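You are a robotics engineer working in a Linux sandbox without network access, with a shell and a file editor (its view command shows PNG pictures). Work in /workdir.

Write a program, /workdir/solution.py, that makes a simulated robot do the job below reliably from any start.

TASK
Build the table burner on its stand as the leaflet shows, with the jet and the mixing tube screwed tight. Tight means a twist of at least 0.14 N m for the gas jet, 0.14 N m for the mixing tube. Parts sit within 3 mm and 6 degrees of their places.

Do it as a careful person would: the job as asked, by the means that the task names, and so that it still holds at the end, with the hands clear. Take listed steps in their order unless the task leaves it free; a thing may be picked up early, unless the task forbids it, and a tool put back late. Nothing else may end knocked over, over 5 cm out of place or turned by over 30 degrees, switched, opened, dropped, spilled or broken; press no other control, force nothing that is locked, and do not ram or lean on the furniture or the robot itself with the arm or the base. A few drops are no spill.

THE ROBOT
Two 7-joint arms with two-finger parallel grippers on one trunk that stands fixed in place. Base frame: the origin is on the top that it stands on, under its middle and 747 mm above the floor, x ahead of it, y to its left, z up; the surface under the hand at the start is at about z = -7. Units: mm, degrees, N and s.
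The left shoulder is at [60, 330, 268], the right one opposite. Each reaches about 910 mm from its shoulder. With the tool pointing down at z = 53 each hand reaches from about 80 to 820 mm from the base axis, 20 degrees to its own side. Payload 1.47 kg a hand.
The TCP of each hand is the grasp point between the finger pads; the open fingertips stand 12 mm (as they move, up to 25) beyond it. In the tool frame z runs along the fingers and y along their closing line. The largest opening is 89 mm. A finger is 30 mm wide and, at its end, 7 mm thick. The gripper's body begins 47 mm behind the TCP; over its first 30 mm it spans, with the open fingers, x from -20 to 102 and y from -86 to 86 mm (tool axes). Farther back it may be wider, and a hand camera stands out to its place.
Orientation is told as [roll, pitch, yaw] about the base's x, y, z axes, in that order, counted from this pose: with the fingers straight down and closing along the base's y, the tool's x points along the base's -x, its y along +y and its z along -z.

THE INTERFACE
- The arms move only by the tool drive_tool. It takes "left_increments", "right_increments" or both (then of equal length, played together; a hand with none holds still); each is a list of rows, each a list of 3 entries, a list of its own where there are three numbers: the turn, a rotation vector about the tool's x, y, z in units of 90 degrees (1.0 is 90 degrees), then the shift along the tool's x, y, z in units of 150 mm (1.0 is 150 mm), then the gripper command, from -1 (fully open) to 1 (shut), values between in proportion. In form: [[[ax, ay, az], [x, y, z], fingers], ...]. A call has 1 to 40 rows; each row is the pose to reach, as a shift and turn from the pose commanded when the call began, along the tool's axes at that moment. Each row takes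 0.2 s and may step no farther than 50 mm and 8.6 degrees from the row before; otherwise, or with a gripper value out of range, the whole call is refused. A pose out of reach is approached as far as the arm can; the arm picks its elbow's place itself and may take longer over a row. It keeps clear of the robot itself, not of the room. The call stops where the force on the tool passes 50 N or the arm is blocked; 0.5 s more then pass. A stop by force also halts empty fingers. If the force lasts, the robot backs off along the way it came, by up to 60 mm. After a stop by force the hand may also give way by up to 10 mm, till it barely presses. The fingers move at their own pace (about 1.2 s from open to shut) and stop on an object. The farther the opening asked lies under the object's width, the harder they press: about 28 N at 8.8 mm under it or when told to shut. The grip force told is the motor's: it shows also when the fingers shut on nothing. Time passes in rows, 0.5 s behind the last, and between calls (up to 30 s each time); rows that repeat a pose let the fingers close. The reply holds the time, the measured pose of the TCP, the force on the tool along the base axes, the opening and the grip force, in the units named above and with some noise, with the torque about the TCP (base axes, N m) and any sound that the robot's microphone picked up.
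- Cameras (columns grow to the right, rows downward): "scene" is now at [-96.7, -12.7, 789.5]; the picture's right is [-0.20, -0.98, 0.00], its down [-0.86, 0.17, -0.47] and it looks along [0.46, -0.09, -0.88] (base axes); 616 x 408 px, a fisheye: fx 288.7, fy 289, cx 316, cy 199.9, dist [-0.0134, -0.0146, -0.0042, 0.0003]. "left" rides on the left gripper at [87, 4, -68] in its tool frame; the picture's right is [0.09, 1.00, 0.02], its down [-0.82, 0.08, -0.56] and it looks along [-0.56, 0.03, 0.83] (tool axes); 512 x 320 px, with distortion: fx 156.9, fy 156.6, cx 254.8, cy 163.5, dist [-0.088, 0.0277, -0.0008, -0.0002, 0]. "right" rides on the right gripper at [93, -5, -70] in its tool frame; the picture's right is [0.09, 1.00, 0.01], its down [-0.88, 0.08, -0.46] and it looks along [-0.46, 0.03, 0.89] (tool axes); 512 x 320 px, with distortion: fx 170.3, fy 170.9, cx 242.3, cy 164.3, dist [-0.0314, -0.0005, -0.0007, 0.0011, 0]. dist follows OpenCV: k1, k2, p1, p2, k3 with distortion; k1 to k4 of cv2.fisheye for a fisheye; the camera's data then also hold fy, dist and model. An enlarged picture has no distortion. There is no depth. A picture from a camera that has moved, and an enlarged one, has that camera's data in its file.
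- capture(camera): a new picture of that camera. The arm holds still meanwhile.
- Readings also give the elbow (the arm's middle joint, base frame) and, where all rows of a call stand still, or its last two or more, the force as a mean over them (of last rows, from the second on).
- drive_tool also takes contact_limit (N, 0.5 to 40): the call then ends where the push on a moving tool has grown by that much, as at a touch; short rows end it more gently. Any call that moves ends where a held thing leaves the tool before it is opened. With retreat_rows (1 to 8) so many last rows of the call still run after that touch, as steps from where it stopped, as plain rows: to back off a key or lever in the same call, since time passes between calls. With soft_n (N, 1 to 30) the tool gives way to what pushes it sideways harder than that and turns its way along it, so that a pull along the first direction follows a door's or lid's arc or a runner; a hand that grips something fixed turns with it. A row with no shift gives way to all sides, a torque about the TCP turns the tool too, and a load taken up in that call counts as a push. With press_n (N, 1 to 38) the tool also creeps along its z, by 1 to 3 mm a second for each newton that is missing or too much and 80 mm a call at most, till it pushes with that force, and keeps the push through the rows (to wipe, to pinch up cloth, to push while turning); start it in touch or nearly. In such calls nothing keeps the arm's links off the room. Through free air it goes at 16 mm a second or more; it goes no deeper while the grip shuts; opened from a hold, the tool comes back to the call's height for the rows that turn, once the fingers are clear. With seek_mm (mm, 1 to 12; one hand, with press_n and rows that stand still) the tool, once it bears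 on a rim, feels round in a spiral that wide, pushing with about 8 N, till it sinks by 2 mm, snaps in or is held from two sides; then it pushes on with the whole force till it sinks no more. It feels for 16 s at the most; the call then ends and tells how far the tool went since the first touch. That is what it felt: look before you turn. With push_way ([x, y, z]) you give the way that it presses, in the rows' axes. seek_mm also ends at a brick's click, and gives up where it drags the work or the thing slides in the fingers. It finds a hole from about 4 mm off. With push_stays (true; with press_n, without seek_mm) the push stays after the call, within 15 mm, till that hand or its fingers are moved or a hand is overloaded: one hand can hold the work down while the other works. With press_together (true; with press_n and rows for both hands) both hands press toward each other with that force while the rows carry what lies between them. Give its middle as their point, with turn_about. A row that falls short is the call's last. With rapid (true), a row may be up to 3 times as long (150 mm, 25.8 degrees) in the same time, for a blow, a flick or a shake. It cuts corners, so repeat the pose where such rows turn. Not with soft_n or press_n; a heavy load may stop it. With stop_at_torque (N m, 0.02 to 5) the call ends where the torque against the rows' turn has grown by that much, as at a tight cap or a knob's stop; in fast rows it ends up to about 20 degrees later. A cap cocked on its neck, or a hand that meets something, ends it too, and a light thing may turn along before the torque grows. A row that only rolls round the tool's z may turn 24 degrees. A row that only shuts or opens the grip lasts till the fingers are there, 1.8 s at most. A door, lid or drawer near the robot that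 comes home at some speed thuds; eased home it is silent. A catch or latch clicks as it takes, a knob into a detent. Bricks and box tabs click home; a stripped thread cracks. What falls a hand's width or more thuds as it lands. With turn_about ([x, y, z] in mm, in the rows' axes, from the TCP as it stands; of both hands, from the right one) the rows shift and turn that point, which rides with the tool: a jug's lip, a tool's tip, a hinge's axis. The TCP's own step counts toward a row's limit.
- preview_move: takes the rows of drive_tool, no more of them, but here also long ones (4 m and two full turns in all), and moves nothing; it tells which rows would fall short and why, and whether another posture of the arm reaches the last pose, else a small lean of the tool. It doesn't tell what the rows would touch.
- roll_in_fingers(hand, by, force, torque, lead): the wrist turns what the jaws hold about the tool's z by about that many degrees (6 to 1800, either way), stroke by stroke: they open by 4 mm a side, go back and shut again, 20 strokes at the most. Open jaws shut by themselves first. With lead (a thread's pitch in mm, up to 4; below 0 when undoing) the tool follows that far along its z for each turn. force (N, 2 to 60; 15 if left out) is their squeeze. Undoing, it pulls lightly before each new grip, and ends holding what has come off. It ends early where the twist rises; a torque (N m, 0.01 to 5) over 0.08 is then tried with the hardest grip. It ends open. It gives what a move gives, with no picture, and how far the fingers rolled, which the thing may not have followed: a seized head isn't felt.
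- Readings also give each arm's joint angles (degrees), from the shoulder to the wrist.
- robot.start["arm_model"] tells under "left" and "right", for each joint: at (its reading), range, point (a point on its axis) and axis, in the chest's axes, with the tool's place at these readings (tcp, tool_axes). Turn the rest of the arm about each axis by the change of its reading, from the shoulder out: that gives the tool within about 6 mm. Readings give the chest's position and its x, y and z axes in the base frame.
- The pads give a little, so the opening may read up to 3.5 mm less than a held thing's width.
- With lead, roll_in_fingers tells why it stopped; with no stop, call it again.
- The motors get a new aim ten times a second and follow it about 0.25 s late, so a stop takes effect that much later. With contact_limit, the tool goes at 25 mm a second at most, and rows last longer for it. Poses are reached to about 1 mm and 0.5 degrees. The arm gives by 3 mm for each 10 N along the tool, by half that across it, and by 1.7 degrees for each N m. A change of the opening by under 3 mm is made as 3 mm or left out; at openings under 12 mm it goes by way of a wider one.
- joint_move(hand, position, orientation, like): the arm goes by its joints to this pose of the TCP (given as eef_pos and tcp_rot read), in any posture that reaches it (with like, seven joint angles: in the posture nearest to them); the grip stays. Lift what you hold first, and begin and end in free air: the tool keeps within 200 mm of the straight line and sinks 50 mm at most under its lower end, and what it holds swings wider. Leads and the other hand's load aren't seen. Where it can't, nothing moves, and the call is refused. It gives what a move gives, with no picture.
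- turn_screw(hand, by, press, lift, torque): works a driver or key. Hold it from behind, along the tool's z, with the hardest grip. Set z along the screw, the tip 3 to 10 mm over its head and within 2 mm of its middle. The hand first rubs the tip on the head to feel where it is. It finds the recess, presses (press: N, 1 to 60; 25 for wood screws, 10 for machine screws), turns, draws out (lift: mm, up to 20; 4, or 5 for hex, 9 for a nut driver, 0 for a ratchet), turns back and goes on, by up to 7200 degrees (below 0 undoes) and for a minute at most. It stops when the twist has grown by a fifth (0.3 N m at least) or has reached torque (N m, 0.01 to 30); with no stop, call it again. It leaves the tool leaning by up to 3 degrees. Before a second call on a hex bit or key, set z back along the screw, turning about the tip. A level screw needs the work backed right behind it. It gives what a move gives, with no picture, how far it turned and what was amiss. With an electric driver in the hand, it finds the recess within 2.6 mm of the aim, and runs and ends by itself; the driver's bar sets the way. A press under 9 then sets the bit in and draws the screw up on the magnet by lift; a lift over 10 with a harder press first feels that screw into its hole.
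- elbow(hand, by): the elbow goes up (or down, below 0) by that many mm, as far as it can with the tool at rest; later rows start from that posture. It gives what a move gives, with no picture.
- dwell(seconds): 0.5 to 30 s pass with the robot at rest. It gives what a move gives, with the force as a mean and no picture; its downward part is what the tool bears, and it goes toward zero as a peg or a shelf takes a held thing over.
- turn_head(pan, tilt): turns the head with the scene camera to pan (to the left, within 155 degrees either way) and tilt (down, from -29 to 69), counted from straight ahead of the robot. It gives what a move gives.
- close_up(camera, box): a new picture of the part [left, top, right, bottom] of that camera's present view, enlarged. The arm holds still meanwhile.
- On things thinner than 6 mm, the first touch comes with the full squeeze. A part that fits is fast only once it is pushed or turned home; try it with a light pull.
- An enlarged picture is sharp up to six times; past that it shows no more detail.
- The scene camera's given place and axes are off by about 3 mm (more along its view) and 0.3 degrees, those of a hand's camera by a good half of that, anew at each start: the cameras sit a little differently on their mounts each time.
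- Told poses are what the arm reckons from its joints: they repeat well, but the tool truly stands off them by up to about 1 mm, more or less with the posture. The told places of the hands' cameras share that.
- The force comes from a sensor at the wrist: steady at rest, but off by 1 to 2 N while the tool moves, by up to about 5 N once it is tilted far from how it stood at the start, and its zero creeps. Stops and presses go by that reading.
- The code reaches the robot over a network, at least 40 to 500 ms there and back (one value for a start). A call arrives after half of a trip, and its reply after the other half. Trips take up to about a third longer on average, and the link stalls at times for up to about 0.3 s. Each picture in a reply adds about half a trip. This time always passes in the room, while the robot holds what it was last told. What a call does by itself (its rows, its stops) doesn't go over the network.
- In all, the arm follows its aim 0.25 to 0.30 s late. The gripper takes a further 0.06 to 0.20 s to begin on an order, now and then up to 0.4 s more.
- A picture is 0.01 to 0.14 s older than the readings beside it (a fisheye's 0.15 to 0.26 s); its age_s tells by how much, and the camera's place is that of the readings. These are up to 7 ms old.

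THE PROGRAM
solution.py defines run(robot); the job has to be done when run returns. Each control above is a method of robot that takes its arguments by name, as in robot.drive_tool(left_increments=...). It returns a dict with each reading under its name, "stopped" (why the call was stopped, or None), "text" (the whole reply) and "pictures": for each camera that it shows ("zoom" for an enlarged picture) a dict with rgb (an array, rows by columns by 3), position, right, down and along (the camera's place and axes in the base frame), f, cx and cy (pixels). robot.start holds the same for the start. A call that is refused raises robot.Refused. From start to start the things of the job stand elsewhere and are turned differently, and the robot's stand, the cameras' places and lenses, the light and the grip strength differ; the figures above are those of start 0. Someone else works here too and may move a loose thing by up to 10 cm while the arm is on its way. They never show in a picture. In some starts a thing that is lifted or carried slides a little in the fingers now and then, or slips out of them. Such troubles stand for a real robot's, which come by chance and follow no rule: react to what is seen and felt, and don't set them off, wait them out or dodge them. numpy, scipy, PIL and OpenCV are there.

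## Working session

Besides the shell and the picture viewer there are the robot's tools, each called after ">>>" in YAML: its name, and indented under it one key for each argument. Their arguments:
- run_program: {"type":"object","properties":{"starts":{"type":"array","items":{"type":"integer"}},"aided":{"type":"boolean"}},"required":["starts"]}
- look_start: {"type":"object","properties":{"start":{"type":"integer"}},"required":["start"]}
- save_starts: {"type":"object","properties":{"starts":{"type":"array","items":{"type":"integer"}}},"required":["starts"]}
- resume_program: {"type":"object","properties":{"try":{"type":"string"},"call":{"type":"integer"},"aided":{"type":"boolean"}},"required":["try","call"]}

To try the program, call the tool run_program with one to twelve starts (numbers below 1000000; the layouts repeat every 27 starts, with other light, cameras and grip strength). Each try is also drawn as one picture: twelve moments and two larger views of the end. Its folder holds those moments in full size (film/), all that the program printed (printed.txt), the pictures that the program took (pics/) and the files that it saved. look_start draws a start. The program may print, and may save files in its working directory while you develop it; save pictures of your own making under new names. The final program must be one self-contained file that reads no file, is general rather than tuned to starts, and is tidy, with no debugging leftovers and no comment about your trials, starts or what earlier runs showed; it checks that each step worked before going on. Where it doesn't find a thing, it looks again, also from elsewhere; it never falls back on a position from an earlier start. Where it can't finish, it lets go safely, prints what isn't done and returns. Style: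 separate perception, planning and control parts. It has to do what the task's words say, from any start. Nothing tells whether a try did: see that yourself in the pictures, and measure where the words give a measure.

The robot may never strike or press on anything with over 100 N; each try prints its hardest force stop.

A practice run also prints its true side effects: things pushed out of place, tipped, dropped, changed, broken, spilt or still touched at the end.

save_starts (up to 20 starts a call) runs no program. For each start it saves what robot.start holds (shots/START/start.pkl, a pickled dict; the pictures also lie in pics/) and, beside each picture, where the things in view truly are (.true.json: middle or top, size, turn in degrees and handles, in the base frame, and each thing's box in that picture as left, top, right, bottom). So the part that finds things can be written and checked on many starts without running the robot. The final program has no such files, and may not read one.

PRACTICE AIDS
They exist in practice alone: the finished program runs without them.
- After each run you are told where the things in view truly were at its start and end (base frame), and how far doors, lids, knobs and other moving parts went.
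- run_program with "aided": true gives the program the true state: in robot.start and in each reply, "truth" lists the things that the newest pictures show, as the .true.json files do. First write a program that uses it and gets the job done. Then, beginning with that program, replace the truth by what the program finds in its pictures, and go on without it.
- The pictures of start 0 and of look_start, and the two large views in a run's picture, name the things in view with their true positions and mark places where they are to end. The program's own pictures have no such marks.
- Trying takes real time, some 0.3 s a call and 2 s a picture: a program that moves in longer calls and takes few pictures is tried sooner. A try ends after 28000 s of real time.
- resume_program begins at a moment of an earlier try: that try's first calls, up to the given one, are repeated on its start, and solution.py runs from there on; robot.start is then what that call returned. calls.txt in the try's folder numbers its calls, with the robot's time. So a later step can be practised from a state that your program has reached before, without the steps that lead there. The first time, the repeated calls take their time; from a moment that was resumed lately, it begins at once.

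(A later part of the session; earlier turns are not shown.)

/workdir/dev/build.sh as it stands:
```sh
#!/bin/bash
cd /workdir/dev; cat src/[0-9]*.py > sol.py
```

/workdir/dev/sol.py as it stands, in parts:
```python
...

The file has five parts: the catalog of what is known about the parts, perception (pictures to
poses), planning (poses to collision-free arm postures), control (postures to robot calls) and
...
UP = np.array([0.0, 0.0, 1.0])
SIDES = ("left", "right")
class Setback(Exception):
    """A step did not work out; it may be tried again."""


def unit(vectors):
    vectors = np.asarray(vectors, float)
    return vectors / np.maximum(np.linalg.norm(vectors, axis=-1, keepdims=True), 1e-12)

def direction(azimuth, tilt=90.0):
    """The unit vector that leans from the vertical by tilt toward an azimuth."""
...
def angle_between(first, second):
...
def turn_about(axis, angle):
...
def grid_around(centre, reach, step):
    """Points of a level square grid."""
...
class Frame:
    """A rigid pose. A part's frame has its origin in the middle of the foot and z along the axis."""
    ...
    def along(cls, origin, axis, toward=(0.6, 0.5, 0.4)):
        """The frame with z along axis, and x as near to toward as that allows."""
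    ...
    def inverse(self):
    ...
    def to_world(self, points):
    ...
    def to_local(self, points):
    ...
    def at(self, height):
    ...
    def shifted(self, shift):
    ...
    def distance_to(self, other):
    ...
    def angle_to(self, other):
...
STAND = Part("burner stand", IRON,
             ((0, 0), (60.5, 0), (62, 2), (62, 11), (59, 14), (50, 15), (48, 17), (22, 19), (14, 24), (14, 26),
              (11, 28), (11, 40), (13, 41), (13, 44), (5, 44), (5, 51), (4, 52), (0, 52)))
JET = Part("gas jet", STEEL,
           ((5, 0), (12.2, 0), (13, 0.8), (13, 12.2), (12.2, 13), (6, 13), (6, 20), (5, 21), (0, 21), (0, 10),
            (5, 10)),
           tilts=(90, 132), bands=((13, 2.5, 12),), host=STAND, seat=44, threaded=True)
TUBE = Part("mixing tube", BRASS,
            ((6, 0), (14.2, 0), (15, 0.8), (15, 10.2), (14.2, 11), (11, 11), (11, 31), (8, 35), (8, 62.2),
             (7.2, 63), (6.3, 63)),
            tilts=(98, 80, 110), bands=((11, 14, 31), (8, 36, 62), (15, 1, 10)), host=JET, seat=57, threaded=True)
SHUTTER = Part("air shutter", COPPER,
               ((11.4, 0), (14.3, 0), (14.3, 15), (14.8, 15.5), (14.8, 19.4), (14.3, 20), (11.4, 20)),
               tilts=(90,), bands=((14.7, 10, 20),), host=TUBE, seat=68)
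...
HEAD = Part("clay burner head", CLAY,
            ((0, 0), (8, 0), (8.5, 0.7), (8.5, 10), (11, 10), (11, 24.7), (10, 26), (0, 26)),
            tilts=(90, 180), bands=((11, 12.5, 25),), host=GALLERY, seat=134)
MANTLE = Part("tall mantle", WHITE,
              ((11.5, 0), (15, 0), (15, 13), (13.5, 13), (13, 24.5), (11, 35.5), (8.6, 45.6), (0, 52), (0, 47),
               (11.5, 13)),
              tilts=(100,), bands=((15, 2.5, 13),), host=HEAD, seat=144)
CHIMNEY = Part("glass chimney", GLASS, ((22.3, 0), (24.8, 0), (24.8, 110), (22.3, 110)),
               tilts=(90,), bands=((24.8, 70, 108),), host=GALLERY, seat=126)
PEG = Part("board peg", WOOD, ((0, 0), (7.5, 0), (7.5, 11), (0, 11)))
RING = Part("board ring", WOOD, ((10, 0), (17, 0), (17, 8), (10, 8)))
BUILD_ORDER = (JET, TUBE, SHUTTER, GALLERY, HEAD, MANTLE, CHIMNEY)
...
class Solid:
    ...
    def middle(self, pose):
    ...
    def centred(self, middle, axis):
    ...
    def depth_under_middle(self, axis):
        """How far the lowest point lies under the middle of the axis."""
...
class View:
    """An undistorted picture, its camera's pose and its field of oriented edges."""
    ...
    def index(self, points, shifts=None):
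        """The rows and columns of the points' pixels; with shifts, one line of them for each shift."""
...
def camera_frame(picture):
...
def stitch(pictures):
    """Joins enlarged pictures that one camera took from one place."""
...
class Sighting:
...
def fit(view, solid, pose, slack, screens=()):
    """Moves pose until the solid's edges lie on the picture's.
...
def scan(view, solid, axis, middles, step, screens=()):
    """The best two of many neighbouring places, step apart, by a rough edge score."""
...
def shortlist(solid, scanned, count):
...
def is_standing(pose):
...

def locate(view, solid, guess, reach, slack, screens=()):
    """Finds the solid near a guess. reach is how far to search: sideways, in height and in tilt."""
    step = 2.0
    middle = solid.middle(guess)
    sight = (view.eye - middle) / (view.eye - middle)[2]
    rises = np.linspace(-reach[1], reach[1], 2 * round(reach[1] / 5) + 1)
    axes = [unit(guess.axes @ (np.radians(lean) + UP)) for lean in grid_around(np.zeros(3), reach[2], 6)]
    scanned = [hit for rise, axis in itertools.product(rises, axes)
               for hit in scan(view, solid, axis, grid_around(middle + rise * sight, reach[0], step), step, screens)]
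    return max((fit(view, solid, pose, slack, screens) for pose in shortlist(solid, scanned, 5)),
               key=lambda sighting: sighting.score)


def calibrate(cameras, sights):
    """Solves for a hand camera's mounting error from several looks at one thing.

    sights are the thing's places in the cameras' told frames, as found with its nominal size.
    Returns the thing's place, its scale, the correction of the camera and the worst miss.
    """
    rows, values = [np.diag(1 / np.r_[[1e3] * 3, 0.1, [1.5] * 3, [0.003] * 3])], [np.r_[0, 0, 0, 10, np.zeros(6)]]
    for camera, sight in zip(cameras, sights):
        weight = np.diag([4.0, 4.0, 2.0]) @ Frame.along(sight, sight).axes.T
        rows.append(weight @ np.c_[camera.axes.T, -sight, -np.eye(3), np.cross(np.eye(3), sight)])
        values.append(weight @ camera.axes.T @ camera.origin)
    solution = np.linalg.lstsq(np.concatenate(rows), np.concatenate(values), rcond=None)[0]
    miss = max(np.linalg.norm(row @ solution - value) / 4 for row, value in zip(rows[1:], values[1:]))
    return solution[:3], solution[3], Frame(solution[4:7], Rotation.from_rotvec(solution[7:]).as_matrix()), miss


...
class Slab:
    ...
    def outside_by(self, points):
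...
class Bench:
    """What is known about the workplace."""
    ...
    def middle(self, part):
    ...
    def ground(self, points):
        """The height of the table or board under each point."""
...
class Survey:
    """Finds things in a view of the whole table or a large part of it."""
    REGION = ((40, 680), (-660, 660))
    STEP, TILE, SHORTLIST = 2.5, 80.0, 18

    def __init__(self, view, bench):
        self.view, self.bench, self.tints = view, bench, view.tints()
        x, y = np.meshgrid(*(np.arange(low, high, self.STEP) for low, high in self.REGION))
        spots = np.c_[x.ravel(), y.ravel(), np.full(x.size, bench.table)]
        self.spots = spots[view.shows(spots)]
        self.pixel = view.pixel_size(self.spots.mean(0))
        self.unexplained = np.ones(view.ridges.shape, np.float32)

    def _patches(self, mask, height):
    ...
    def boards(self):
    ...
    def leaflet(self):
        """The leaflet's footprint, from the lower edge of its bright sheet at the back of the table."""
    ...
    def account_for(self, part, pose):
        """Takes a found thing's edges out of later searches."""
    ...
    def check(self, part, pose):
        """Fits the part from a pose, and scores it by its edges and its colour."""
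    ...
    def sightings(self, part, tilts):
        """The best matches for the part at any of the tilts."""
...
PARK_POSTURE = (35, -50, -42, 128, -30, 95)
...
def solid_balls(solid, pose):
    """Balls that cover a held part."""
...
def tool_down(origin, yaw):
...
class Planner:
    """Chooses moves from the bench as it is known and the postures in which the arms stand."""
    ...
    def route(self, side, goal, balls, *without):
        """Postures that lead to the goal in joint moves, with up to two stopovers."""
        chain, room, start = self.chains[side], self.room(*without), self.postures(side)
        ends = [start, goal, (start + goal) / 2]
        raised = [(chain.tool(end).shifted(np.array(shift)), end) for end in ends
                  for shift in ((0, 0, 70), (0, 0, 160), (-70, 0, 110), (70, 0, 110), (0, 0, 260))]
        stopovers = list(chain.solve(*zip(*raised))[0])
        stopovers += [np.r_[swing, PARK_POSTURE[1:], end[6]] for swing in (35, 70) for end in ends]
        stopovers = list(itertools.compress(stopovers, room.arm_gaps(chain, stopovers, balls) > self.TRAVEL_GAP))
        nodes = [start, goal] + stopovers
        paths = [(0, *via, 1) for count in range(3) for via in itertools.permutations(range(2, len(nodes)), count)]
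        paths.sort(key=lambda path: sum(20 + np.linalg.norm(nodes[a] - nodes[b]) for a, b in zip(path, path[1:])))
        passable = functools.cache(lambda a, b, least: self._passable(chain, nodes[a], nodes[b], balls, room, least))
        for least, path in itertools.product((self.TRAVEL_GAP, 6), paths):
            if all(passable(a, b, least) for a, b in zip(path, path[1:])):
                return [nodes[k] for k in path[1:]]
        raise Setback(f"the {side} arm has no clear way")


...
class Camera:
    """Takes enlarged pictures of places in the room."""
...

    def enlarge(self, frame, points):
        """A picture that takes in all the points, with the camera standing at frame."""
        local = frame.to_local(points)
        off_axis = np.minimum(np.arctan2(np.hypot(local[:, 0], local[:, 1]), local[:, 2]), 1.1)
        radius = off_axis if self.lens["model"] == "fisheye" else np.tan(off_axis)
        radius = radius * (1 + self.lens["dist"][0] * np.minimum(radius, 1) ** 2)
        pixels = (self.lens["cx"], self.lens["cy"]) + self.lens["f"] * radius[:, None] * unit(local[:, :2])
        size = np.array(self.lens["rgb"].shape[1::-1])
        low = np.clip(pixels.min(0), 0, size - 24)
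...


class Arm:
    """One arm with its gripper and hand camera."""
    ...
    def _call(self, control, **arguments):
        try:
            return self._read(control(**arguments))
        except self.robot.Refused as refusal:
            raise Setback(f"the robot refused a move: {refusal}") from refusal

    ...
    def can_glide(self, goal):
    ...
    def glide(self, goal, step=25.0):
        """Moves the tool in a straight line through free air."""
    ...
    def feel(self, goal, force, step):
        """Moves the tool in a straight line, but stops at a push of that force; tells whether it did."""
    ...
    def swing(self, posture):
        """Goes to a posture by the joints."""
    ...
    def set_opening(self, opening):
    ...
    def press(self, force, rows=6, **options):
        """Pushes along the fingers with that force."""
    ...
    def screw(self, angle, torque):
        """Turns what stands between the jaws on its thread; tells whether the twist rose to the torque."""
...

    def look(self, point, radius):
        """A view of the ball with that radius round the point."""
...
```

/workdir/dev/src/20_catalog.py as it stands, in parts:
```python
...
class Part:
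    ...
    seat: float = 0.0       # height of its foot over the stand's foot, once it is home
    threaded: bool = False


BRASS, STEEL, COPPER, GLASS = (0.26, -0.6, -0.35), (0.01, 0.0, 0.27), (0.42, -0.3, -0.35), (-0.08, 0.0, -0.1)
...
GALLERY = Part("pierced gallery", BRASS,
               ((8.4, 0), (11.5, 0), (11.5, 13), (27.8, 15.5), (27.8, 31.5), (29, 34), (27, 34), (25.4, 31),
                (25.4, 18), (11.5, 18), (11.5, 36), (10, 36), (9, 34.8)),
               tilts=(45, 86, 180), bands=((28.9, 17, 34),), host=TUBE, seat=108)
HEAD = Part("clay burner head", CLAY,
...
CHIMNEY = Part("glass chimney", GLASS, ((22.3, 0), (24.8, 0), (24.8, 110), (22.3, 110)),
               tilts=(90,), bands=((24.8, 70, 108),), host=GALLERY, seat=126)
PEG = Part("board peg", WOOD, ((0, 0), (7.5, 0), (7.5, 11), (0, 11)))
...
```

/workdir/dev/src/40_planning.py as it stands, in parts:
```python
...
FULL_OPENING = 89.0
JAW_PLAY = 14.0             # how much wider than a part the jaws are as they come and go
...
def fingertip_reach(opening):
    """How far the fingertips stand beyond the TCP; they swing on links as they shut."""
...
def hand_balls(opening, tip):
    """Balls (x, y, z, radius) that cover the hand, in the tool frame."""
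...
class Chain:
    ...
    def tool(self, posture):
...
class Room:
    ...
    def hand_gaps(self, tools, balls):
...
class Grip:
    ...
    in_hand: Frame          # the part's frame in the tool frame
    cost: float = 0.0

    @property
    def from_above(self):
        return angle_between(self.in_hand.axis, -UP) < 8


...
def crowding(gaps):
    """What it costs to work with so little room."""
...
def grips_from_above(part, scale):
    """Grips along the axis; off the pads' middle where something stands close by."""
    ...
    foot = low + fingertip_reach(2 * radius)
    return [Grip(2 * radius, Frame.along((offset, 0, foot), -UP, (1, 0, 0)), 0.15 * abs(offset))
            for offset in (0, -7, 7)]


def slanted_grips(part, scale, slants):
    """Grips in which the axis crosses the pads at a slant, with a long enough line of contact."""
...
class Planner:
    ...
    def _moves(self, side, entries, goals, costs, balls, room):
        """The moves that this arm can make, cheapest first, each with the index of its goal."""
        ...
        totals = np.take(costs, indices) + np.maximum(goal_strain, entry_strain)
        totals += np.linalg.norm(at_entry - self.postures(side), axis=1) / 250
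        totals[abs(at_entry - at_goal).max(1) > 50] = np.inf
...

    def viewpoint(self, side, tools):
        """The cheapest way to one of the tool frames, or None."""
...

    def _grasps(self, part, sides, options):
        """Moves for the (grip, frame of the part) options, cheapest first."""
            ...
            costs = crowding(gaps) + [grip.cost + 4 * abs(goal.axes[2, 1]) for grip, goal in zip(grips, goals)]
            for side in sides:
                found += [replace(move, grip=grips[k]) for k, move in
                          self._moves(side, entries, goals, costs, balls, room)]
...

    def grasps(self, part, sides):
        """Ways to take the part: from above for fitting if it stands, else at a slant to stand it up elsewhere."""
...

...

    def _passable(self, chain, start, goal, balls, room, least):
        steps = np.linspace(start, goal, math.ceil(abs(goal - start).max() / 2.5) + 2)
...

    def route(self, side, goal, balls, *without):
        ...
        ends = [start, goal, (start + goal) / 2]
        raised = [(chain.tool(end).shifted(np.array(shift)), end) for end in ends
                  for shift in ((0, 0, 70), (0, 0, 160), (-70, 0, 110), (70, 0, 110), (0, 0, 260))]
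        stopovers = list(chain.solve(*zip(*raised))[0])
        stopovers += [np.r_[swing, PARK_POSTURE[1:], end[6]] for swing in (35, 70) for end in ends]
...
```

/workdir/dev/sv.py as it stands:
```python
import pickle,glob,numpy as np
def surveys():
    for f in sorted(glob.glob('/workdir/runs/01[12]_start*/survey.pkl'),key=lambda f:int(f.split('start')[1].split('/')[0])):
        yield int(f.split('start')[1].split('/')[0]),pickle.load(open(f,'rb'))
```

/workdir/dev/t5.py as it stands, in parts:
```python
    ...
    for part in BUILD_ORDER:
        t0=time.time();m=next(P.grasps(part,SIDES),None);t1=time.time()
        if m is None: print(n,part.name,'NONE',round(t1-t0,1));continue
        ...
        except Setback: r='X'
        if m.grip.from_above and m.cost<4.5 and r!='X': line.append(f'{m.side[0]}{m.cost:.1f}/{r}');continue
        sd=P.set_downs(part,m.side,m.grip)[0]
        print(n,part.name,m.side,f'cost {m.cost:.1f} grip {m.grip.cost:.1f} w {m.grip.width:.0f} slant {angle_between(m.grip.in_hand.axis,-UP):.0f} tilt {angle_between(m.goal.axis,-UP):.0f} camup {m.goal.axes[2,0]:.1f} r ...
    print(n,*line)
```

```bash
cd /workdir/dev && python3 - <<'E'
s=open('src/40_planning.py').read()
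a=s.index('    def grasps(self');b=s.index('    def _passable')
s=s[:a]+'''    def _grasp_options(self, part):
        """The pairs of a grip and a frame of the part in which the hand comes from somewhere above."""
        pose, scale = self.bench.poses[part], self.bench.scale
        tilt = angle_between(pose.axis, UP)
        if is_standing(pose):
            frames = [Frame.along(pose.origin, pose.axis, direction(yaw)) for yaw in range(0, 360, 15)]
            leans = (25, 45)
        else:
            ends = [pose] + [Frame.along(pose.at(self.bench.solid(part).length), -pose.axis)] * part.reversible
            level = np.cross(UP, pose.axis)
            frames = [Frame.along(end.origin, end.axis, turn_about(end.axis, flip + roll) @ level)
                      for end in ends for flip in (0, 180) for roll in (-15, 0, 15)]
            leans = (-25, -12, 0, 12, 24, 35, 45, 55, 63)
        grips = slanted_grips(part, scale, [sign * (tilt - lean) for lean in leans for sign in (-1, 1)])
        return [(grip, frame) for grip, frame in itertools.product(grips, frames)
                if (frame.axes @ grip.in_hand.axes[2])[2] < -0.35]

    def grasps(self, part):
        """Ways to take the part, best first: from above for fitting, or else so that it can be put down better."""
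        pose, plans = self.bench.poses[part], []
        if angle_between(pose.axis, UP) < 12:
            frames = [Frame.along(pose.origin, pose.axis, direction(yaw)) for yaw in range(0, 360, 10)]
            plans = self._grasps(part, list(itertools.product(grips_from_above(part, self.bench.scale), frames)))
        if plans and plans[0].cost < 6:
            return plans
        spots, kinds = {side: self.free_spots(part, side) for side in self.chains}, set()
        for move in self._grasps(part, self._grasp_options(part)):
            kind = (move.side, move.grip.width, *np.round(move.grip.in_hand.axis, 2))
            if len(plans) > 3 and move.cost + 2.5 > min(plan.cost for plan in plans):
                break
            if kind not in kinds:
                kinds.add(kind)
                plans += [replace(move, cost=move.cost + 1 + placing.cost)
                          for placing in self.set_downs(part, move.side, move.grip, spots[move.side])[:1]]
        return sorted(plans, key=lambda plan: plan.cost)

    def _placings(self, part, side, grip, frames, rise):
        """Moves that bring the held part down to the frames, by their index and cheapest first."""
        room = self.room(part)
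        balls = hand_balls(grip.width + JAW_PLAY, fingertip_reach(grip.width))
        goals = [frame @ grip.in_hand.inverse() for frame in frames]
        entries = [goal.shifted(rise * UP) for goal in goals]
        gaps = np.minimum(room.hand_gaps(goals, balls),
                          room.hand_gaps([goal.shifted(-self.STAND_OFF * goal.axis) for goal in goals], balls))
        return dict(self._moves(side, entries, goals, crowding(gaps - 4), balls, room))

    def free_spots(self, part, side):
        """Level places with room all round, within easy reach of the arm."""
        bench = self.bench
        spots = grid_around(np.array([330.0, 0, 0]), 450, 15)
        spots = spots[spots[:, 0] > 170]
        spots[:, 2] = bench.ground(spots)
        reach = np.linalg.norm((spots - self.chains[side].shoulder)[:, :2], axis=1)
        costs = 0.2 * abs(reach - 380) - self.room(part).gaps((spots + 25 * UP)[:, None], 0, far=100)
        for board in bench.boards:
            costs[abs(board.outside_by(spots)) < 45] += 100
        chosen = []
        for _ in range(4):
            chosen.append(spots[np.argmin(costs)])
            costs[np.linalg.norm(spots - chosen[-1], axis=1) < 60] += 100
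        return chosen

    def set_downs(self, part, side, grip, spots):
        """Ways to stand the held part on one of the spots, or else to lay it where it is easy to stand up."""
        places = list(itertools.product(spots, range(0, 360, 20)))
        upright = [Frame.along(spot, UP, direction(yaw)) for spot, yaw in places]
        moves = list(self._placings(part, side, grip, upright, 45).values())
        if moves and moves[0].cost < 5:
            return moves
        solid, tilt, lying = self.bench.solid(part), part.tilts[0], []
        for spot, yaw in places:
            axis = direction(yaw, tilt)
            foot = solid.centred(spot + solid.depth_under_middle(axis) * UP, axis).origin
            lying.append(Frame.along(foot, axis, direction(yaw + 90) * (1 if grip.in_hand.axis[0] < 0 else -1)))
        next_tools = [Frame.along(frame.at(solid.length / 2) + 15 * UP, -direction(yaw, tilt - 45), UP)
                      for frame, (_, yaw) in zip(lying, places)]
        next_moves = self._visits(side, next_tools, hand_balls(2 * solid.radius + JAW_PLAY, 0), self.room(part))
        moves += [replace(move, cost=move.cost + next_moves[k].cost + 1.5)
                  for k, move in self._placings(part, side, grip, lying, 45).items() if k in next_moves]
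        return sorted(moves, key=lambda move: move.cost)

    def hovers(self, part, side, grip, foot):
        """Ways to hold the part upright with its foot at a place over the stand."""
        frames = [Frame.along(foot, UP, direction(yaw)) for yaw in range(0, 360, 10)]
        return list(self._placings(part, side, grip, frames, 20).values())

'''+s[b:]
a=s.index('    def viewpoint(');b=s.index('    def _grasps(')
s=s[:a]+'''    def _visits(self, side, tools, balls, room):
        return dict(self._moves(side, tools, tools, crowding(room.hand_gaps(tools, balls) - 10), balls, room))

    def viewpoints(self, side, tools):
        """Ways to bring the open hand to any of the tool frames, best first."""
        balls = hand_balls(FULL_OPENING, fingertip_reach(FULL_OPENING))
        return list(self._visits(side, tools, balls, self.room()).values())

'''+s[b:]
s=s.replace("def _grasps(self, part, sides, options):","def _grasps(self, part, options):").replace("            for side in sides:\n","            for side in self.chains:\n")
s=s.replace('''    cost: float = 0.0

    @property
    def from_above(self):
        return angle_between(self.in_hand.axis, -UP) < 8
''','''    cost: float = 0.0
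    for_fitting: bool = False
''').replace("0.15 * abs(offset))","0.15 * abs(offset), True)")
s=s.replace("totals += np.linalg.norm(at_entry - self.postures(side), axis=1) / 250","totals += np.linalg.norm((at_entry - self.postures(side)) * (1, 1, 1, 1, 1, 1, 0.5), axis=1) / 200")
s=s.replace("""        raised = [(chain.tool(end).shifted(np.array(shift)), end) for end in ends
                  for shift in ((0, 0, 70), (0, 0, 160), (-70, 0, 110), (70, 0, 110), (0, 0, 260))]
""","""        shifts = np.array([(0, 0, 70), (0, 0, 160), (0, 0, 260), (-80, 0, 110), (120, 0, 110)])
        raised = [(chain.tool(end).shifted(shift), end) for end in ends for shift in shifts]
""")
open('src/40_planning.py','w').write(s)
s=open('src/20_catalog.py').read()
s=s.replace("    threaded: bool = False\n","    threaded: bool = False\n    reversible: bool = False\n").replace("host=GALLERY, seat=126)","host=GALLERY, seat=126, reversible=True)").replace("tilts=(45, 86, 180)","tilts=(86, 45, 180)")
open('src/20_catalog.py','w').write(s)
s=open('t5.py').read()
s=s.replace("next(P.grasps(part,SIDES),None)","next(iter(P.grasps(part)),None)").replace("m.grip.from_above and m.cost<4.5","m.grip.for_fitting and m.cost<5.5").replace("P.set_downs(part,m.side,m.grip)","P.set_downs(part,m.side,m.grip,P.free_spots(part,m.side))").replace("f'sd {sd.cost:.1f} t","f'sd {sd.cost:.1f} {angle_between((sd.goal@m.grip.in_hand).axis,UP):.0f} t").replace("    print(n,*line)","").replace("print(n,part.name,m.side,","print(n,part.name[-7:],m.side[0],")
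open('t5.py','w').write(s)
E
./build.sh
export OMP_NUM_THREADS=1 OPENBLAS_NUM_THREADS=1; (timeout 500 python3 -u t5.py 0 > o0.txt 2>&1 &  timeout 500 python3 -u t5.py 1 > o1.txt 2>&1; wait); cat o0.txt o1.txt | sort -n -s | sed 's/\[.*\]//' | cut -c1-190 | head -50
```

```text
0 ng tube r cost 8.5 grip 1.7 w 17 slant 43 tilt 55 camup 0.8 roll -0.0  route X sd 1.2 0 t 1.1 1.3
1 ng tube l cost 6.8 grip 1.4 w 17 slant 78 tilt 24 camup -0.4 roll -0.0  route 1 sd 2.3 0 t 3.3 0.1
1 gallery l cost 4.9 grip 1.3 w 60 slant 33 tilt 12 camup 0.2 roll -0.0  route 1 sd 1.1 0 t 1.0 0.1
3 ng tube l cost 7.4 grip 1.4 w 16 slant 78 tilt 24 camup -0.4 roll -0.0  route 1 sd 2.1 0 t 7.5 0.1
3  mantle r cost 19.1 grip 2.5 w 30 slant 25 tilt 25 camup -0.4 roll 0.0  route 1 sd 10.0 0 t 1.4 0.2
4 ng tube l cost 6.0 grip 1.8 w 16 slant 44 tilt 35 camup 0.6 roll 0.0  route 1 sd 1.2 0 t 2.8 0.1
5 ng tube l cost 9.1 grip 2.0 w 23 slant 31 tilt 55 camup 0.8 roll -0.0  route 2 sd 1.2 0 t 3.7 0.1
5  mantle r cost 17.0 grip 2.8 w 31 slant 25 tilt 25 camup -0.4 roll 0.0  route 2 sd 8.2 0 t 1.3 0.2
6 ng tube l cost 9.6 grip 2.0 w 30 slant 85 tilt 24 camup -0.4 roll 0.0  route 1 sd 5.0 98 t 8.3 0.2
6 chimney r cost 6.2 grip 0.8 w 50 slant 66 tilt 24 camup 0.4 roll -0.0  route 1 sd 1.8 0 t 1.7 0.1
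7 ng tube r cost 10.0 grip 1.4 w 23 slant 98 tilt 0 camup -0.0 roll 0.0  route 2 sd 5.0 98 t 3.4 0.2
7 shutter l cost 7.3 grip 1.9 w 30 slant 25 tilt 25 camup -0.4 roll 0.0  route 1 sd 1.7 0 t 1.1 0.1
8 ng tube l cost 9.8 grip 1.4 w 15 slant 98 tilt 0 camup 0.0 roll 0.0  route 1 sd 5.4 98 t 4.4 0.2
9 ng tube r cost 9.8 grip 1.6 w 22 slant 113 tilt 12 camup -0.2 roll 0.0  route 2 sd 5.5 98 t 6.9 0.2
10 ng tube r cost 7.6 grip 1.9 w 23 slant 43 tilt 55 camup 0.8 roll 0.0  route 2 sd 1.9 0 t 4.0 0.1
10 chimney l cost 6.7 grip 0.8 w 52 slant 45 tilt 45 camup 0.7 roll 0.0  route 2 sd 1.1 0 t 1.0 0.1
11 ng tube r cost 7.7 grip 1.9 w 23 slant 35 tilt 55 camup 0.8 roll 0.0  route 2 sd 1.2 0 t 4.2 0.1
11 gallery l cost 5.4 grip 1.1 w 62 slant 25 tilt 25 camup -0.4 roll 0.0  route 1 sd 1.4 0 t 0.8 0.1
13 ng tube l cost 11.4 grip 1.7 w 21 slant 98 tilt 15 camup 0.0 roll 0.3  route 1 sd 5.1 98 t 2.3 0.2
13 gallery l cost 6.6 grip 1.3 w 55 slant 33 tilt 15 camup 0.2 roll 0.2  route 1 sd 1.6 0 t 1.5 0.1
13 er head l cost 9.8 grip 2.0 w 21 slant 90 tilt 0 camup 0.0 roll -0.0  route 2 sd 4.9 90 t 1.8 0.2
42 ng tube l cost 10.0 grip 2.5 w 30 slant 110 tilt 12 camup -0.2 roll 0.0  route 1 sd 4.9 98 t 4.5 0.2
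42 gallery l cost 6.4 grip 1.4 w 57 slant 10 tilt 35 camup -0.6 roll 0.0  route 1 sd 1.3 0 t 1.1 0.1
43 ng tube r cost 9.9 grip 2.0 w 21 slant 32 tilt 55 camup 0.8 roll -0.0  route 2 sd 1.4 0 t 4.9 0.1
43 chimney l cost 5.9 grip 0.8 w 47 slant 78 tilt 12 camup -0.2 roll -0.0  route 2 sd 2.2 0 t 1.9 0.1
45 ng tube l cost 9.8 grip 1.6 w 23 slant 110 tilt 12 camup -0.2 roll 0.0  route 1 sd 5.8 98 t 4.6 0.2
46 ng tube l cost 9.5 grip 1.7 w 21 slant 110 tilt 12 camup -0.2 roll 0.0  route 1 sd 5.1 98 t 8.1 0.2
46 chimney r cost 7.2 grip 1.1 w 46 slant 78 tilt 19 camup -0.2 roll -0.3  route 1 sd 1.8 0 t 1.3 0.1
47 ng tube l cost 11.0 grip 1.7 w 22 slant 98 tilt 15 camup 0.0 roll 0.3  route 1 sd 4.9 98 t 3.9 0.2
49 ng tube l cost 10.9 grip 1.6 w 24 slant 98 tilt 15 camup 0.0 roll 0.3  route 1 sd 5.3 98 t 5.6 0.2
50 ng tube l cost 6.9 grip 1.1 w 17 slant 85 tilt 24 camup -0.4 roll 0.0  route 1 sd 2.3 0 t 1.1 0.1
51 ng tube l cost 9.1 grip 1.4 w 16 slant 86 tilt 19 camup -0.2 roll -0.3  route 2 sd 2.7 0 t 5.6 0.1
51 chimney r cost 3.7 grip 0.6 w 49 slant 45 tilt 45 camup -0.7 roll 0.0  route 1 sd 1.0 0 t 1.1 0.1
52 ng tube l cost 11.4 grip 1.7 w 21 slant 98 tilt 15 camup -0.0 roll -0.3  route 1 sd 5.4 98 t 3.2 0.2
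52 gallery l cost 5.4 grip 1.3 w 54 slant 25 tilt 25 camup -0.4 roll 0.0  route 1 sd 1.4 0 t 1.0 0.1
53 ng tube r cost 9.4 grip 1.4 w 16 slant 98 tilt 0 camup 0.0 roll 0.0  route 2 sd 4.9 98 t 7.2 0.2
```

```bash
cd /workdir/dev && python3 - <<'E'
s=open('src/30_perception.py').read()
a=s.index('def locate(');b=s.index('def calibrate(')
s=s[:a]+'''def locate(view, solid, guess, reach, slack, screens=()):
    """Finds the solid near a guess. reach is how far to search: across the view, along it and in tilt."""
    step = 2.0
    sight = Frame.along(solid.middle(guess), solid.middle(guess) - view.eye)
    layers = [sight.to_world(grid_around(depth * UP, reach[0], step))
              for depth in np.linspace(-reach[1], reach[1], 2 * round(reach[1] / 5) + 1)]
    axes = [unit(guess.axes @ (np.radians(lean) + UP)) for lean in grid_around(np.zeros(3), reach[2], 6)]
    scanned = [hit for layer in layers for axis in axes for hit in scan(view, solid, axis, layer, step, screens)]
    return best_of(fit(view, solid, pose, slack, screens) for pose in shortlist(solid, scanned, 5))


def best_of(sightings):
    return max(sightings, key=lambda sighting: sighting.score)


'''+s[b:]
open('src/30_perception.py','w').write(s)
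s=open('src/50_control.py').read()
s=s.replace('''    def enlarge(self, frame, points):
        """A picture that takes in all the points, with the camera standing at frame."""
        local = frame.to_local(points)
''','''    def enlarge(self, frame, point, reach):
        """A picture of all within reach of the point, with the camera standing at frame."""
        facing = Frame.along(point, point - frame.origin, frame.axes[:, 0])
        local = frame.to_local(facing.to_world(reach * np.array([direction(angle) for angle in range(0, 360, 45)])))
''')
a=s.index('    def look(')
s=s[:a]+'''    def look(self, point, reach):
        return View(self.camera.enlarge(self.tool @ self.mount, point, reach), self.camera.correction)


'''
open('src/50_control.py','w').write(s)
s=open('src/35_survey.py').read()
s=s.rstrip()+'''

    def find(self, part):
        """The likeliest pose of the part, or None. A thing that is still in its last place is not searched for."""
        known = self.bench.poses.get(part)
        if known:
            again = self.check(part, known)
            if again.score > self.SURE and again.pose.distance_to(known) < 6:
                self.account_for(part, again.pose)
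                return known
        found = self.sightings(part, (0,))
        if part.tilts and best_of(found).score < 0.6:
            found += [Sighting(lying.pose, 0.9 * lying.score) for lying in self.sightings(part, part.tilts)]
        best = best_of(found)
        if best.score < self.LEAST:
            return None
        self.account_for(part, best.pose)
        return best.pose


'''
s=s.replace("80.0, 18\n","80.0, 18\n    LEAST, SURE = 0.28, 0.42        # scores\n")
open('src/35_survey.py','w').write(s)
E
cat > src/60_job.py <<'E'
# ----------------------------------------------------------------------------------------------
# The job
# ----------------------------------------------------------------------------------------------

class Job:
    SEARCH_ORDER = (STAND, GALLERY, TUBE, RING, SHUTTER, MANTLE, HEAD, JET, PEG, CHIMNEY)
    CALIBRATION_LOOKS = ((0, 0, 260), (90, -22, 180), (160, 22, 170), (200, -18, 190), (270, 10, 165))
    SQUEEZE = 7.0           # how far under a part's width the jaws are asked to go
    TORQUE = 0.2            # N m

    def __init__(self, robot):
        self.robot, self.bench = robot, Bench()
        self.arms = {side: Arm(robot, side) for side in SIDES}
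        self.scene_camera, self.scene_frame = Camera(robot, "scene"), None
        self.planner = Planner(self.bench, {side: arm.chain for side, arm in self.arms.items()},
                               lambda side: self.arms[side].posture)
        self.built = []

    # Getting about

    def park(self, arm):
        goal = np.r_[PARK_POSTURE, arm.posture[6]]
        if abs(goal - arm.posture).max() > 10:
            if self.bench.leaflet:
                self.travel(arm, goal)
            else:
                arm.swing(goal)

    def travel(self, arm, posture, part=None, grip=None):
        balls = hand_balls(arm.opening, fingertip_reach(arm.opening))
        if grip:
            balls = np.r_[balls, solid_balls(self.bench.solid(part), grip.in_hand)]
        for stop in self.planner.route(arm.side, posture, balls, part):
            arm.swing(stop)

    def enter(self, moves, part=None, grip=None):
        """Goes to the entry of the first move that works out, and returns that move."""
        for move in moves[:6]:
            arm = self.arms[move.side]
            self.park(self.arms[SIDES[move.side == "left"]])
            near = arm.tool.distance_to(move.entry) < 25 and arm.tool.angle_to(move.entry) < 25
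            try:
                if near and arm.can_glide(move.entry):
                    arm.glide(move.entry)
                else:
                    self.travel(arm, move.posture, part, grip)
            except NoWay:
                continue
            if move.goal is move.entry or arm.can_glide(move.goal):
                return move
        raise Setback("no way to get there")

    # Looking

    def overview(self):
        for arm in self.arms.values():
            self.park(arm)
        return stitch([self.scene_camera.enlarge(self.scene_frame, np.array([330.0, y, 0]), 275)
                       for y in (360, 0, -360)])

    def survey(self, picture=None):
        bench = self.bench
        survey = Survey(View(picture or self.overview(), self.scene_camera.correction), bench)
        bench.leaflet, bench.boards = survey.leaflet() or bench.leaflet, survey.boards()
        for part in self.built:
            survey.account_for(part, bench.poses[part])
        for part in self.SEARCH_ORDER:
            if part not in self.built:
                pose = survey.find(part)
                if pose:
                    bench.poses[part] = pose

    def get_bearings(self):
        bench = self.bench
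        self.robot.turn_head(pan=0, tilt=62)
        self.scene_frame = camera_frame(self.robot.capture(camera="scene")["pictures"]["scene"])
        picture = self.overview()
        survey = Survey(View(picture), bench)
        bench.leaflet = survey.leaflet()
        scores = {}
        for bench.scale in np.arange(0.92, 1.1, 0.025):
            scores[bench.scale] = best_of(survey.sightings(STAND, (0,))).score
        bench.scale = max(scores, key=scores.get)
        self.survey(picture)
        seen = bench.middle(STAND)
        middles, scales = zip(*(self.calibrate(self.arms[side]) for side in SIDES[::-1]))
        bench.scale = float(np.mean(scales))
        stand = bench.solid(STAND).centred(np.mean(middles, 0), UP)
        bench.table, bench.poses = stand.origin[2], {STAND: stand}
        turn = Rotation.align_vectors(self.scene_frame.to_local(bench.middle(STAND)), self.scene_frame.to_local(seen))
        self.scene_camera.correction = Frame(np.zeros(3), turn[0].as_matrix())

    def calibrate(self, arm):
        """Looks at the stand from several sides to find the hand camera's true place, and the stand's."""
        bench, cameras, sights = self.bench, [], []
        solid = bench.solid(STAND)
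        for yaw, lean, distance in self.CALIBRATION_LOOKS:
            target = arm.mount.origin + distance * direction(180, 30)
            turns = [tool_down(np.zeros(3), (yaw + more) * (1 if arm.side == "left" else -1)).axes
                     @ turn_about((0, 1, 0), lean) for more in (0, -20, 20)]
            self.enter(self.planner.viewpoints(arm.side, [Frame(bench.middle(STAND) - axes @ target, axes) for axes in turns]))
            view = arm.look(bench.middle(STAND), solid.radius + 12)
            sighting = locate(view, solid, bench.poses[STAND], (18, 15, 0), (20, 20, 0.3))
            cameras.append(view.camera)
            sights.append(view.camera.to_local(solid.middle(sighting.pose)) / bench.scale)
        middle, scale, arm.camera.correction, miss = calibrate(cameras, sights)
        return middle, scale

    def inspect(self, arm, part, reach):
        """Measures a loose part with the hand camera."""
        bench = self.bench
        solid, guess = bench.solid(part), bench.poses[part]
        view = arm.look(bench.middle(part), math.hypot(solid.radius, solid.length / 2) + reach)
        standing = is_standing(guess)
        sighting = locate(view, solid, guess, (reach, reach, 0 if standing else 12), (10, 10, 0.2 if standing else 8))
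        if sighting.score < 0.3:
            raise Setback(f"the {part.name} is not where it was")
        bench.poses[part] = Frame.along(sighting.pose.origin, guess.axis if standing else sighting.pose.axis, guess.axes[:, 0])

    def inspect_grip(self, arm, part, grip):
        """Measures how the part lies in the jaws."""
        solid, guess = self.bench.solid(part), arm.tool @ grip.in_hand
        view = arm.look(solid.middle(guess), math.hypot(solid.radius, solid.length / 2) + 5)
        sighting = locate(view, solid, guess, (6, 5, 6), (3, 3, 3))
        return replace(grip, in_hand=arm.tool.inverse() @ Frame.along(sighting.pose.origin, sighting.pose.axis, guess.axes[:, 0]))

    def inspect_built(self, arm, part, screens=()):
        bench = self.bench
        solid = bench.solid(part)
        view = arm.look(bench.middle(part), math.hypot(solid.radius, solid.length / 2) + 4)
        screens = [*screens, *((bench.solid(other), bench.poses[other]) for other in self.built if other is not part)]
        return locate(view, solid, bench.poses[part], (4, 0, 0), (3, 3, 0.5), screens)

    # Handling

    def take(self, part):
        bench = self.bench
        for reach in (14, 8, 8, 8, 8):
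            move = self.enter(self.planner.grasps(part))
            arm, before = self.arms[move.side], bench.poses[part]
            self.inspect(arm, part, reach)
            if reach < 10 and before.distance_to(bench.poses[part]) < 2.5 and before.angle_to(bench.poses[part]) < 4:
                break
        else:
            raise Setback(f"the {part.name} does not keep still")
        goal = bench.poses[part] @ before.inverse() @ move.goal
        arm.set_opening(move.grip.width + JAW_PLAY)
        arm.glide(goal.shifted(-goal.axis * (move.entry.distance_to(move.goal) - 45)))
        if arm.feel(goal, 4, 4) and arm.tool.distance_to(goal) > 2:
            arm.glide(move.entry)
            raise Setback(f"something is in the way to the {part.name}")
        arm.set_opening(move.grip.width - self.SQUEEZE)
        if abs(arm.opening - move.grip.width) > 3:
            arm.set_opening(move.grip.width + JAW_PLAY)
            arm.glide(move.entry)
            raise Setback(f"the jaws missed the {part.name}")
        grip = replace(move.grip, in_hand=arm.tool.inverse() @ goal @ move.grip.in_hand)
        arm.glide(arm.tool.shifted(50 * UP), 12)
        return arm, grip

    def put_down(self, arm, part, grip):
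        move = self.enter(self.planner.set_downs(part, arm.side, grip, self.planner.free_spots(part, arm.side)), part, grip)
        place = move.goal @ grip.in_hand
        grip = self.inspect_grip(arm, part, grip)
        goal = place @ grip.in_hand.inverse()
        arm.glide(goal.shifted(6 * UP), 12)
        arm.feel(goal.shifted(-5 * UP), 3, 0.8)
        arm.set_opening(grip.width + JAW_PLAY)
        self.bench.poses[part] = place
        arm.glide(arm.tool.shifted(-60 * arm.tool.axis), 12)

    def fit_in(self, arm, part, grip):
        bench = self.bench
        solid, stand = bench.solid(part), bench.poses[STAND]
        top = max(bench.poses[other].at(bench.solid(other).length)[2] for other in (STAND, *self.built))
        self.enter(self.planner.hovers(part, arm.side, grip, np.r_[stand.origin[:2], top + 5]), part, grip)
        rim = bench.poses[part.host].at(bench.solid(part.host).length)[2]
        for gap in (12, 2.5):
            grip = self.inspect_grip(arm, part, grip)
            host = self.inspect_built(arm, part.host, [(solid, arm.tool @ grip.in_hand)])
            mouth = np.r_[host.pose.at(bench.solid(part.host).length)[:2], rim]
            goal = arm.tool.shifted(mouth + gap * UP - (arm.tool @ grip.in_hand).origin)
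            arm.glide(goal, 8)
        seat = stand.at(part.seat * bench.scale)[2]
        home = goal.shifted((seat - rim - gap) * UP)
        for force in (3, 6, 12):
            touched = arm.feel(home.shifted(-3 * UP), force, 1)
            print('   INSERT', part.name, force, touched, np.round(arm.tool.origin - home.origin, 2), arm.force, 'rim', rim - seat)
            if not touched:
                touched = arm.feel(home.shifted(-25 * UP), force, 1)
                print('   INSERT', part.name, force, touched, np.round(arm.tool.origin - home.origin, 2), arm.force)
            if part.threaded:
                break
        if part.threaded:
            print('   SCREW', arm.screw(1800, self.TORQUE), np.round(arm.tool.origin - home.origin, 2))
        else:
            arm.press(12, 10)
            print('   PRESS', np.round(arm.tool.origin - home.origin, 2), arm.force)
        arm.set_opening(grip.width + JAW_PLAY)
        self.built.append(part)
        bench.poses[part] = Frame(np.r_[mouth[:2], seat])
        arm.glide(arm.tool.shifted((max(top, seat + solid.length) + 65 - arm.tool.origin[2]) * UP), 12)
        self.inspect_built(arm, part)

    def build_in(self, part):
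        self.survey()
        for _ in range(4):
            arm, grip = self.take(part)
            if grip.for_fitting:
                self.fit_in(arm, part, grip)
                return
            self.put_down(arm, part, grip)
        raise Setback(f"the {part.name} will not stand")

    def run(self):
        self.get_bearings()
        for part in BUILD_ORDER:
            self.build_in(part)
        for arm in self.arms.values():
            self.park(arm)


def run(robot):
    Job(robot).run()
E
python3 - <<'E'
s=open('/workdir/dev/src/10_head.py').read()
s=s.replace('''it may be tried again."""
''','''it may be tried again."""


class NoWay(Setback):
    """A move cannot be made, and nothing has moved."""
''')
open('/workdir/dev/src/10_head.py','w').write(s)
s=open('/workdir/dev/src/40_planning.py').read().replace('raise Setback(f"the {side} arm has no clear way")','raise NoWay(f"the {side} arm has no clear way")')
open('/workdir/dev/src/40_planning.py','w').write(s)
s=open('/workdir/dev/src/50_control.py').read().replace('raise Setback(f"the robot refused','raise NoWay(f"the robot refused')
open('/workdir/dev/src/50_control.py','w').write(s)
E
cat > debug.py <<'E'


# ======== development logging (not part of the final program) ========
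import pickle, time, traceback, builtins, sys
np.set_printoptions(precision=2, suppress=True, linewidth=200)
_LOG = []; _REC = []; _T = {}; _NOW = [0]
def _log(*a):
    line = f"[{_NOW[0]:5.0f}] " + " ".join(str(x) for x in a); _LOG.append(line)
    with open('log.txt', 'a') as f: f.write(line + '\n')
def print(*a):
    _log('P', *a)
    if not str(a[0]).startswith('  '): builtins.print(*a)
class _Spy:
    def __init__(s, r):
        s._r = r; s.start = r.start; s.Refused = r.Refused
        for t in r.start.get('truth', []): _T[t['name']] = t
    def __getattr__(s, name):
        f = getattr(s._r, name)
        def call(**k):
            try: r = f(**k)
            except s._r.Refused as e:
                _log('  REFUSED', name, e); raise
            _NOW[0] = r.get('time', _NOW[0])
            side = k.get('hand') or ('left' if 'left_increments' in k else 'right' if 'right_increments' in k else None)
            if name == 'preview_move':
                if 'short' in r['text']: _log('  PREVIEW', r['text'][:200])
            elif side:
                extra = r['text'].split('head pan')[1].split('\n', 1)[1:] if 'head pan' in r['text'] else r['text']
                opts = {a: b for a, b in k.items() if a not in ('hand', 'position', 'orientation', 'like') and 'incr' not in a}
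                _log('  .', name[:5], side[0], opts or '', r[side + '_eef_pos'], r[side + '_tcp_rot'], 'F', r[side + '_ft_force'], 'w', r[side + '_grip_width'], r[side + '_grasp_force'],
                     ('q %s dq %.0f' % (np.round(r[side + '_joint angles']).astype(int), abs(np.array(r[side + '_joint angles']) - k['like']).max())) if 'like' in k else '', *[e.replace('\n', ' | ')[:220] for e in extra])
            for t in r.get('truth', []):
                o = _T.get(t['name']); _T[t['name']] = t
                if o and (np.linalg.norm(np.subtract(o['centre'], t['centre'])) > 1.5 or abs(o['tilt'] - t['tilt']) > 1): _log('  T', t['name'], t['centre'], 'tilt', t['tilt'])
            return r
        return call
def _wrap(owner, name, after):
    f = getattr(owner, name) if owner else globals()[name]
    def g(*a, **k):
        t = time.process_time(); r = f(*a, **k); after(r, time.process_time() - t, *a, **k); return r
    if owner: setattr(owner, name, g)
    else: globals()[name] = g
def _ax(a): return 'az %.0f tilt %.1f' % (math.degrees(math.atan2(a[1], a[0])), angle_between(a, UP))
def _init(r, t, self, part, scale): self.name = part.name; self.scale = scale
_wrap(Solid, '__init__', _init)
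def _vinit(r, t, self, picture, correction=None): self.picture = picture
_wrap(View, '__init__', _vinit)
def _loc(r, t, view, solid, guess, reach, slack, screens=()):
    who = sys._getframe(2).f_code.co_name
    _log(f' LOC{len(_REC)}', who, solid.name, 'score %.2f' % r.score, 'foot', r.pose.origin, 'd', solid.middle(r.pose) - solid.middle(guess), _ax(r.pose.axis), 'dang %.1f' % angle_between(guess.axis, r.pose.axis))
    _REC.append(dict(who=who, pic=dict(view.picture, rgb=np.uint8(view.rgb)), cam=(view.camera.origin, view.camera.axes), part=solid.name, scale=solid.scale, guess=(guess.origin, guess.axes), pose=(r.pose.origin, r.pose.axes), score=r.score, reach=reach, slack=slack,
                     screens=[(s.name, p.origin, p.axes) for s, p in screens], tools={s: (a.tool.origin, a.tool.axes, a.opening) for s, a in _JOB[0].arms.items()}))
_wrap(None, 'locate', _loc)
_wrap(None, 'calibrate', lambda r, t, *a: _log(' CAL', r[0], 'scale %.4f' % r[1], r[2].origin, Rotation.from_matrix(r[2].axes).as_rotvec(degrees=True), 'miss %.2f' % r[3]))
def _find(r, t, self, part, *a, **k):
    if r is not self.bench.poses.get(part) or r is None: _log(' FIND', part.name, None if r is None else (r.origin, _ax(r.axis), round(self.check(part, r).score, 2)), '%.1fs' % t)
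_wrap(Survey, 'find', _find)
def _gr(r, t, self, part, *a, **k):
    m = r[0] if r else None
    _log(' GRASPS', part.name, len(r), '%.1fs' % t, m and f'{m.side} cost {m.cost:.1f} w {m.grip.width:.1f} slant {angle_between(m.grip.in_hand.axis, -UP):.0f} lean {angle_between(m.goal.axis, -UP):.0f} camup {m.goal.axes[2, 0]:.1f} fit {m.grip.for_fitting} {m.grip.in_hand.origin}')
_wrap(Planner, 'grasps', _gr)
_wrap(Job, 'inspect_grip', lambda r, t, self, *a, **k: _log(' INHAND', r.in_hand.origin, r.in_hand.axis * 57.3))
_JOB = []
_wrap(Job, '__init__', lambda r, t, self, *a: _JOB.append(self))
_run = run
def run(robot):
    t = time.time()
    try: _run(_Spy(robot))
    except Exception: _log(traceback.format_exc()); builtins.print(traceback.format_exc()[-700:])
    builtins.print('real %.0f s, cpu %.0f s, sim %.0f s' % (time.time() - t, time.process_time(), _NOW[0]))
    pickle.dump(_REC, open('rec.pkl', 'wb'))
E
cat > build.sh <<'E'
#!/bin/bash
cd /workdir/dev; cat src/[0-9]*.py > sol.py
if [ "$1" = dev ]; then cat sol.py debug.py > ../solution.py; elif [ "$1" = final ]; then cp sol.py ../solution.py; fi
python3 -c "import sol"
E
./build.sh dev; cd ..; python3 -c "import solution"
```

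```text
(no output)
```

>>> run_program:
  starts: [2]
  aided: true

```text
start 2: the program ran to its end; ended at 83 s after 45 calls; force stops 0; side effects: none; picture: runs/013_start2/film.png
truly, at the start (base frame, mm): burner stand middle [277.0, -6.0, 19.0], turned -58.0 degrees; air shutter middle [232.0, 170.0, 13.0], turned -32.0 degrees; pierced gallery middle [273.0, 276.0, 21.0], turned -148.0 degrees; clay burner head middle [368.0, -276.0, 16.0], turned -160.0 degrees; tall mantle middle [272.0, -250.0, 29.0], turned -13.0 degrees; glass chimney middle [398.0, -353.0, 59.0], turned 43.0 degrees; gas jet middle [315.0, 190.0, 13.0], turned 34.0 degrees; mixing tube middle [370.0, 314.0, 15.0], turned -79.0 degrees; table burner leaflet middle [566.0, -83.0, 132.0], turned -93.0 degrees; table burner parts board middle [281.0, 262.0, 3.0], turned -89.0 degrees; table burner parts board middle [312.0, -330.0, 1.0], turned -78.0 degrees
truly, at the end (base frame, mm): burner stand middle [277.0, -6.0, 19.0], turned -58.0 degrees; air shutter middle [232.0, 170.0, 13.0], turned -32.0 degrees; pierced gallery middle [273.0, 276.0, 21.0], turned -148.0 degrees; clay burner head middle [368.0, -276.0, 16.0], turned -160.0 degrees; tall mantle middle [272.0, -250.0, 29.0], turned -13.0 degrees; glass chimney middle [398.0, -353.0, 59.0], turned 43.0 degrees; gas jet middle [314.0, 189.0, 13.0], turned 35.0 degrees; mixing tube middle [383.0, 315.0, 15.0], turned -2.0 degrees; table burner parts board middle [281.0, 262.0, 3.0], turned -89.0 degrees; table burner leaflet middle [566.0, -83.0, 132.0], turned -93.0 degrees
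ot))
         ~~~~^^^^^^^^^^^^^
  File "solution.py", line 1333, in run
    Job(robot).run()
    ~~~~~~~~~~~~~~^^
  File "solution.py", line 1327, in run
    self.build_in(part)
    ~~~~~~~~~~~~~^^^^^^
  File "solution.py", line 1317, in build_in
    arm, grip = self.take(part)
                ~~~~~~~~~^^^^^^
  File "solution.py", line 1267, in take
    arm.glide(arm.tool.shifted(50 * UP), 12)
    ~~~~~~~~~^^^^^^^^^^^^^^^^^^^^^^^^^^^^^^^
  File "solution.py", line 1076, in glide
    raise Setback(f"the {self.side} hand fell short: {stopped}")
<run_path>.Setback: the right hand fell short: stopped in row 5 (right hand): the held thing left the tool; the commanded pose is now the measured one

real 94 s, cpu 24 s, sim 82 s
```

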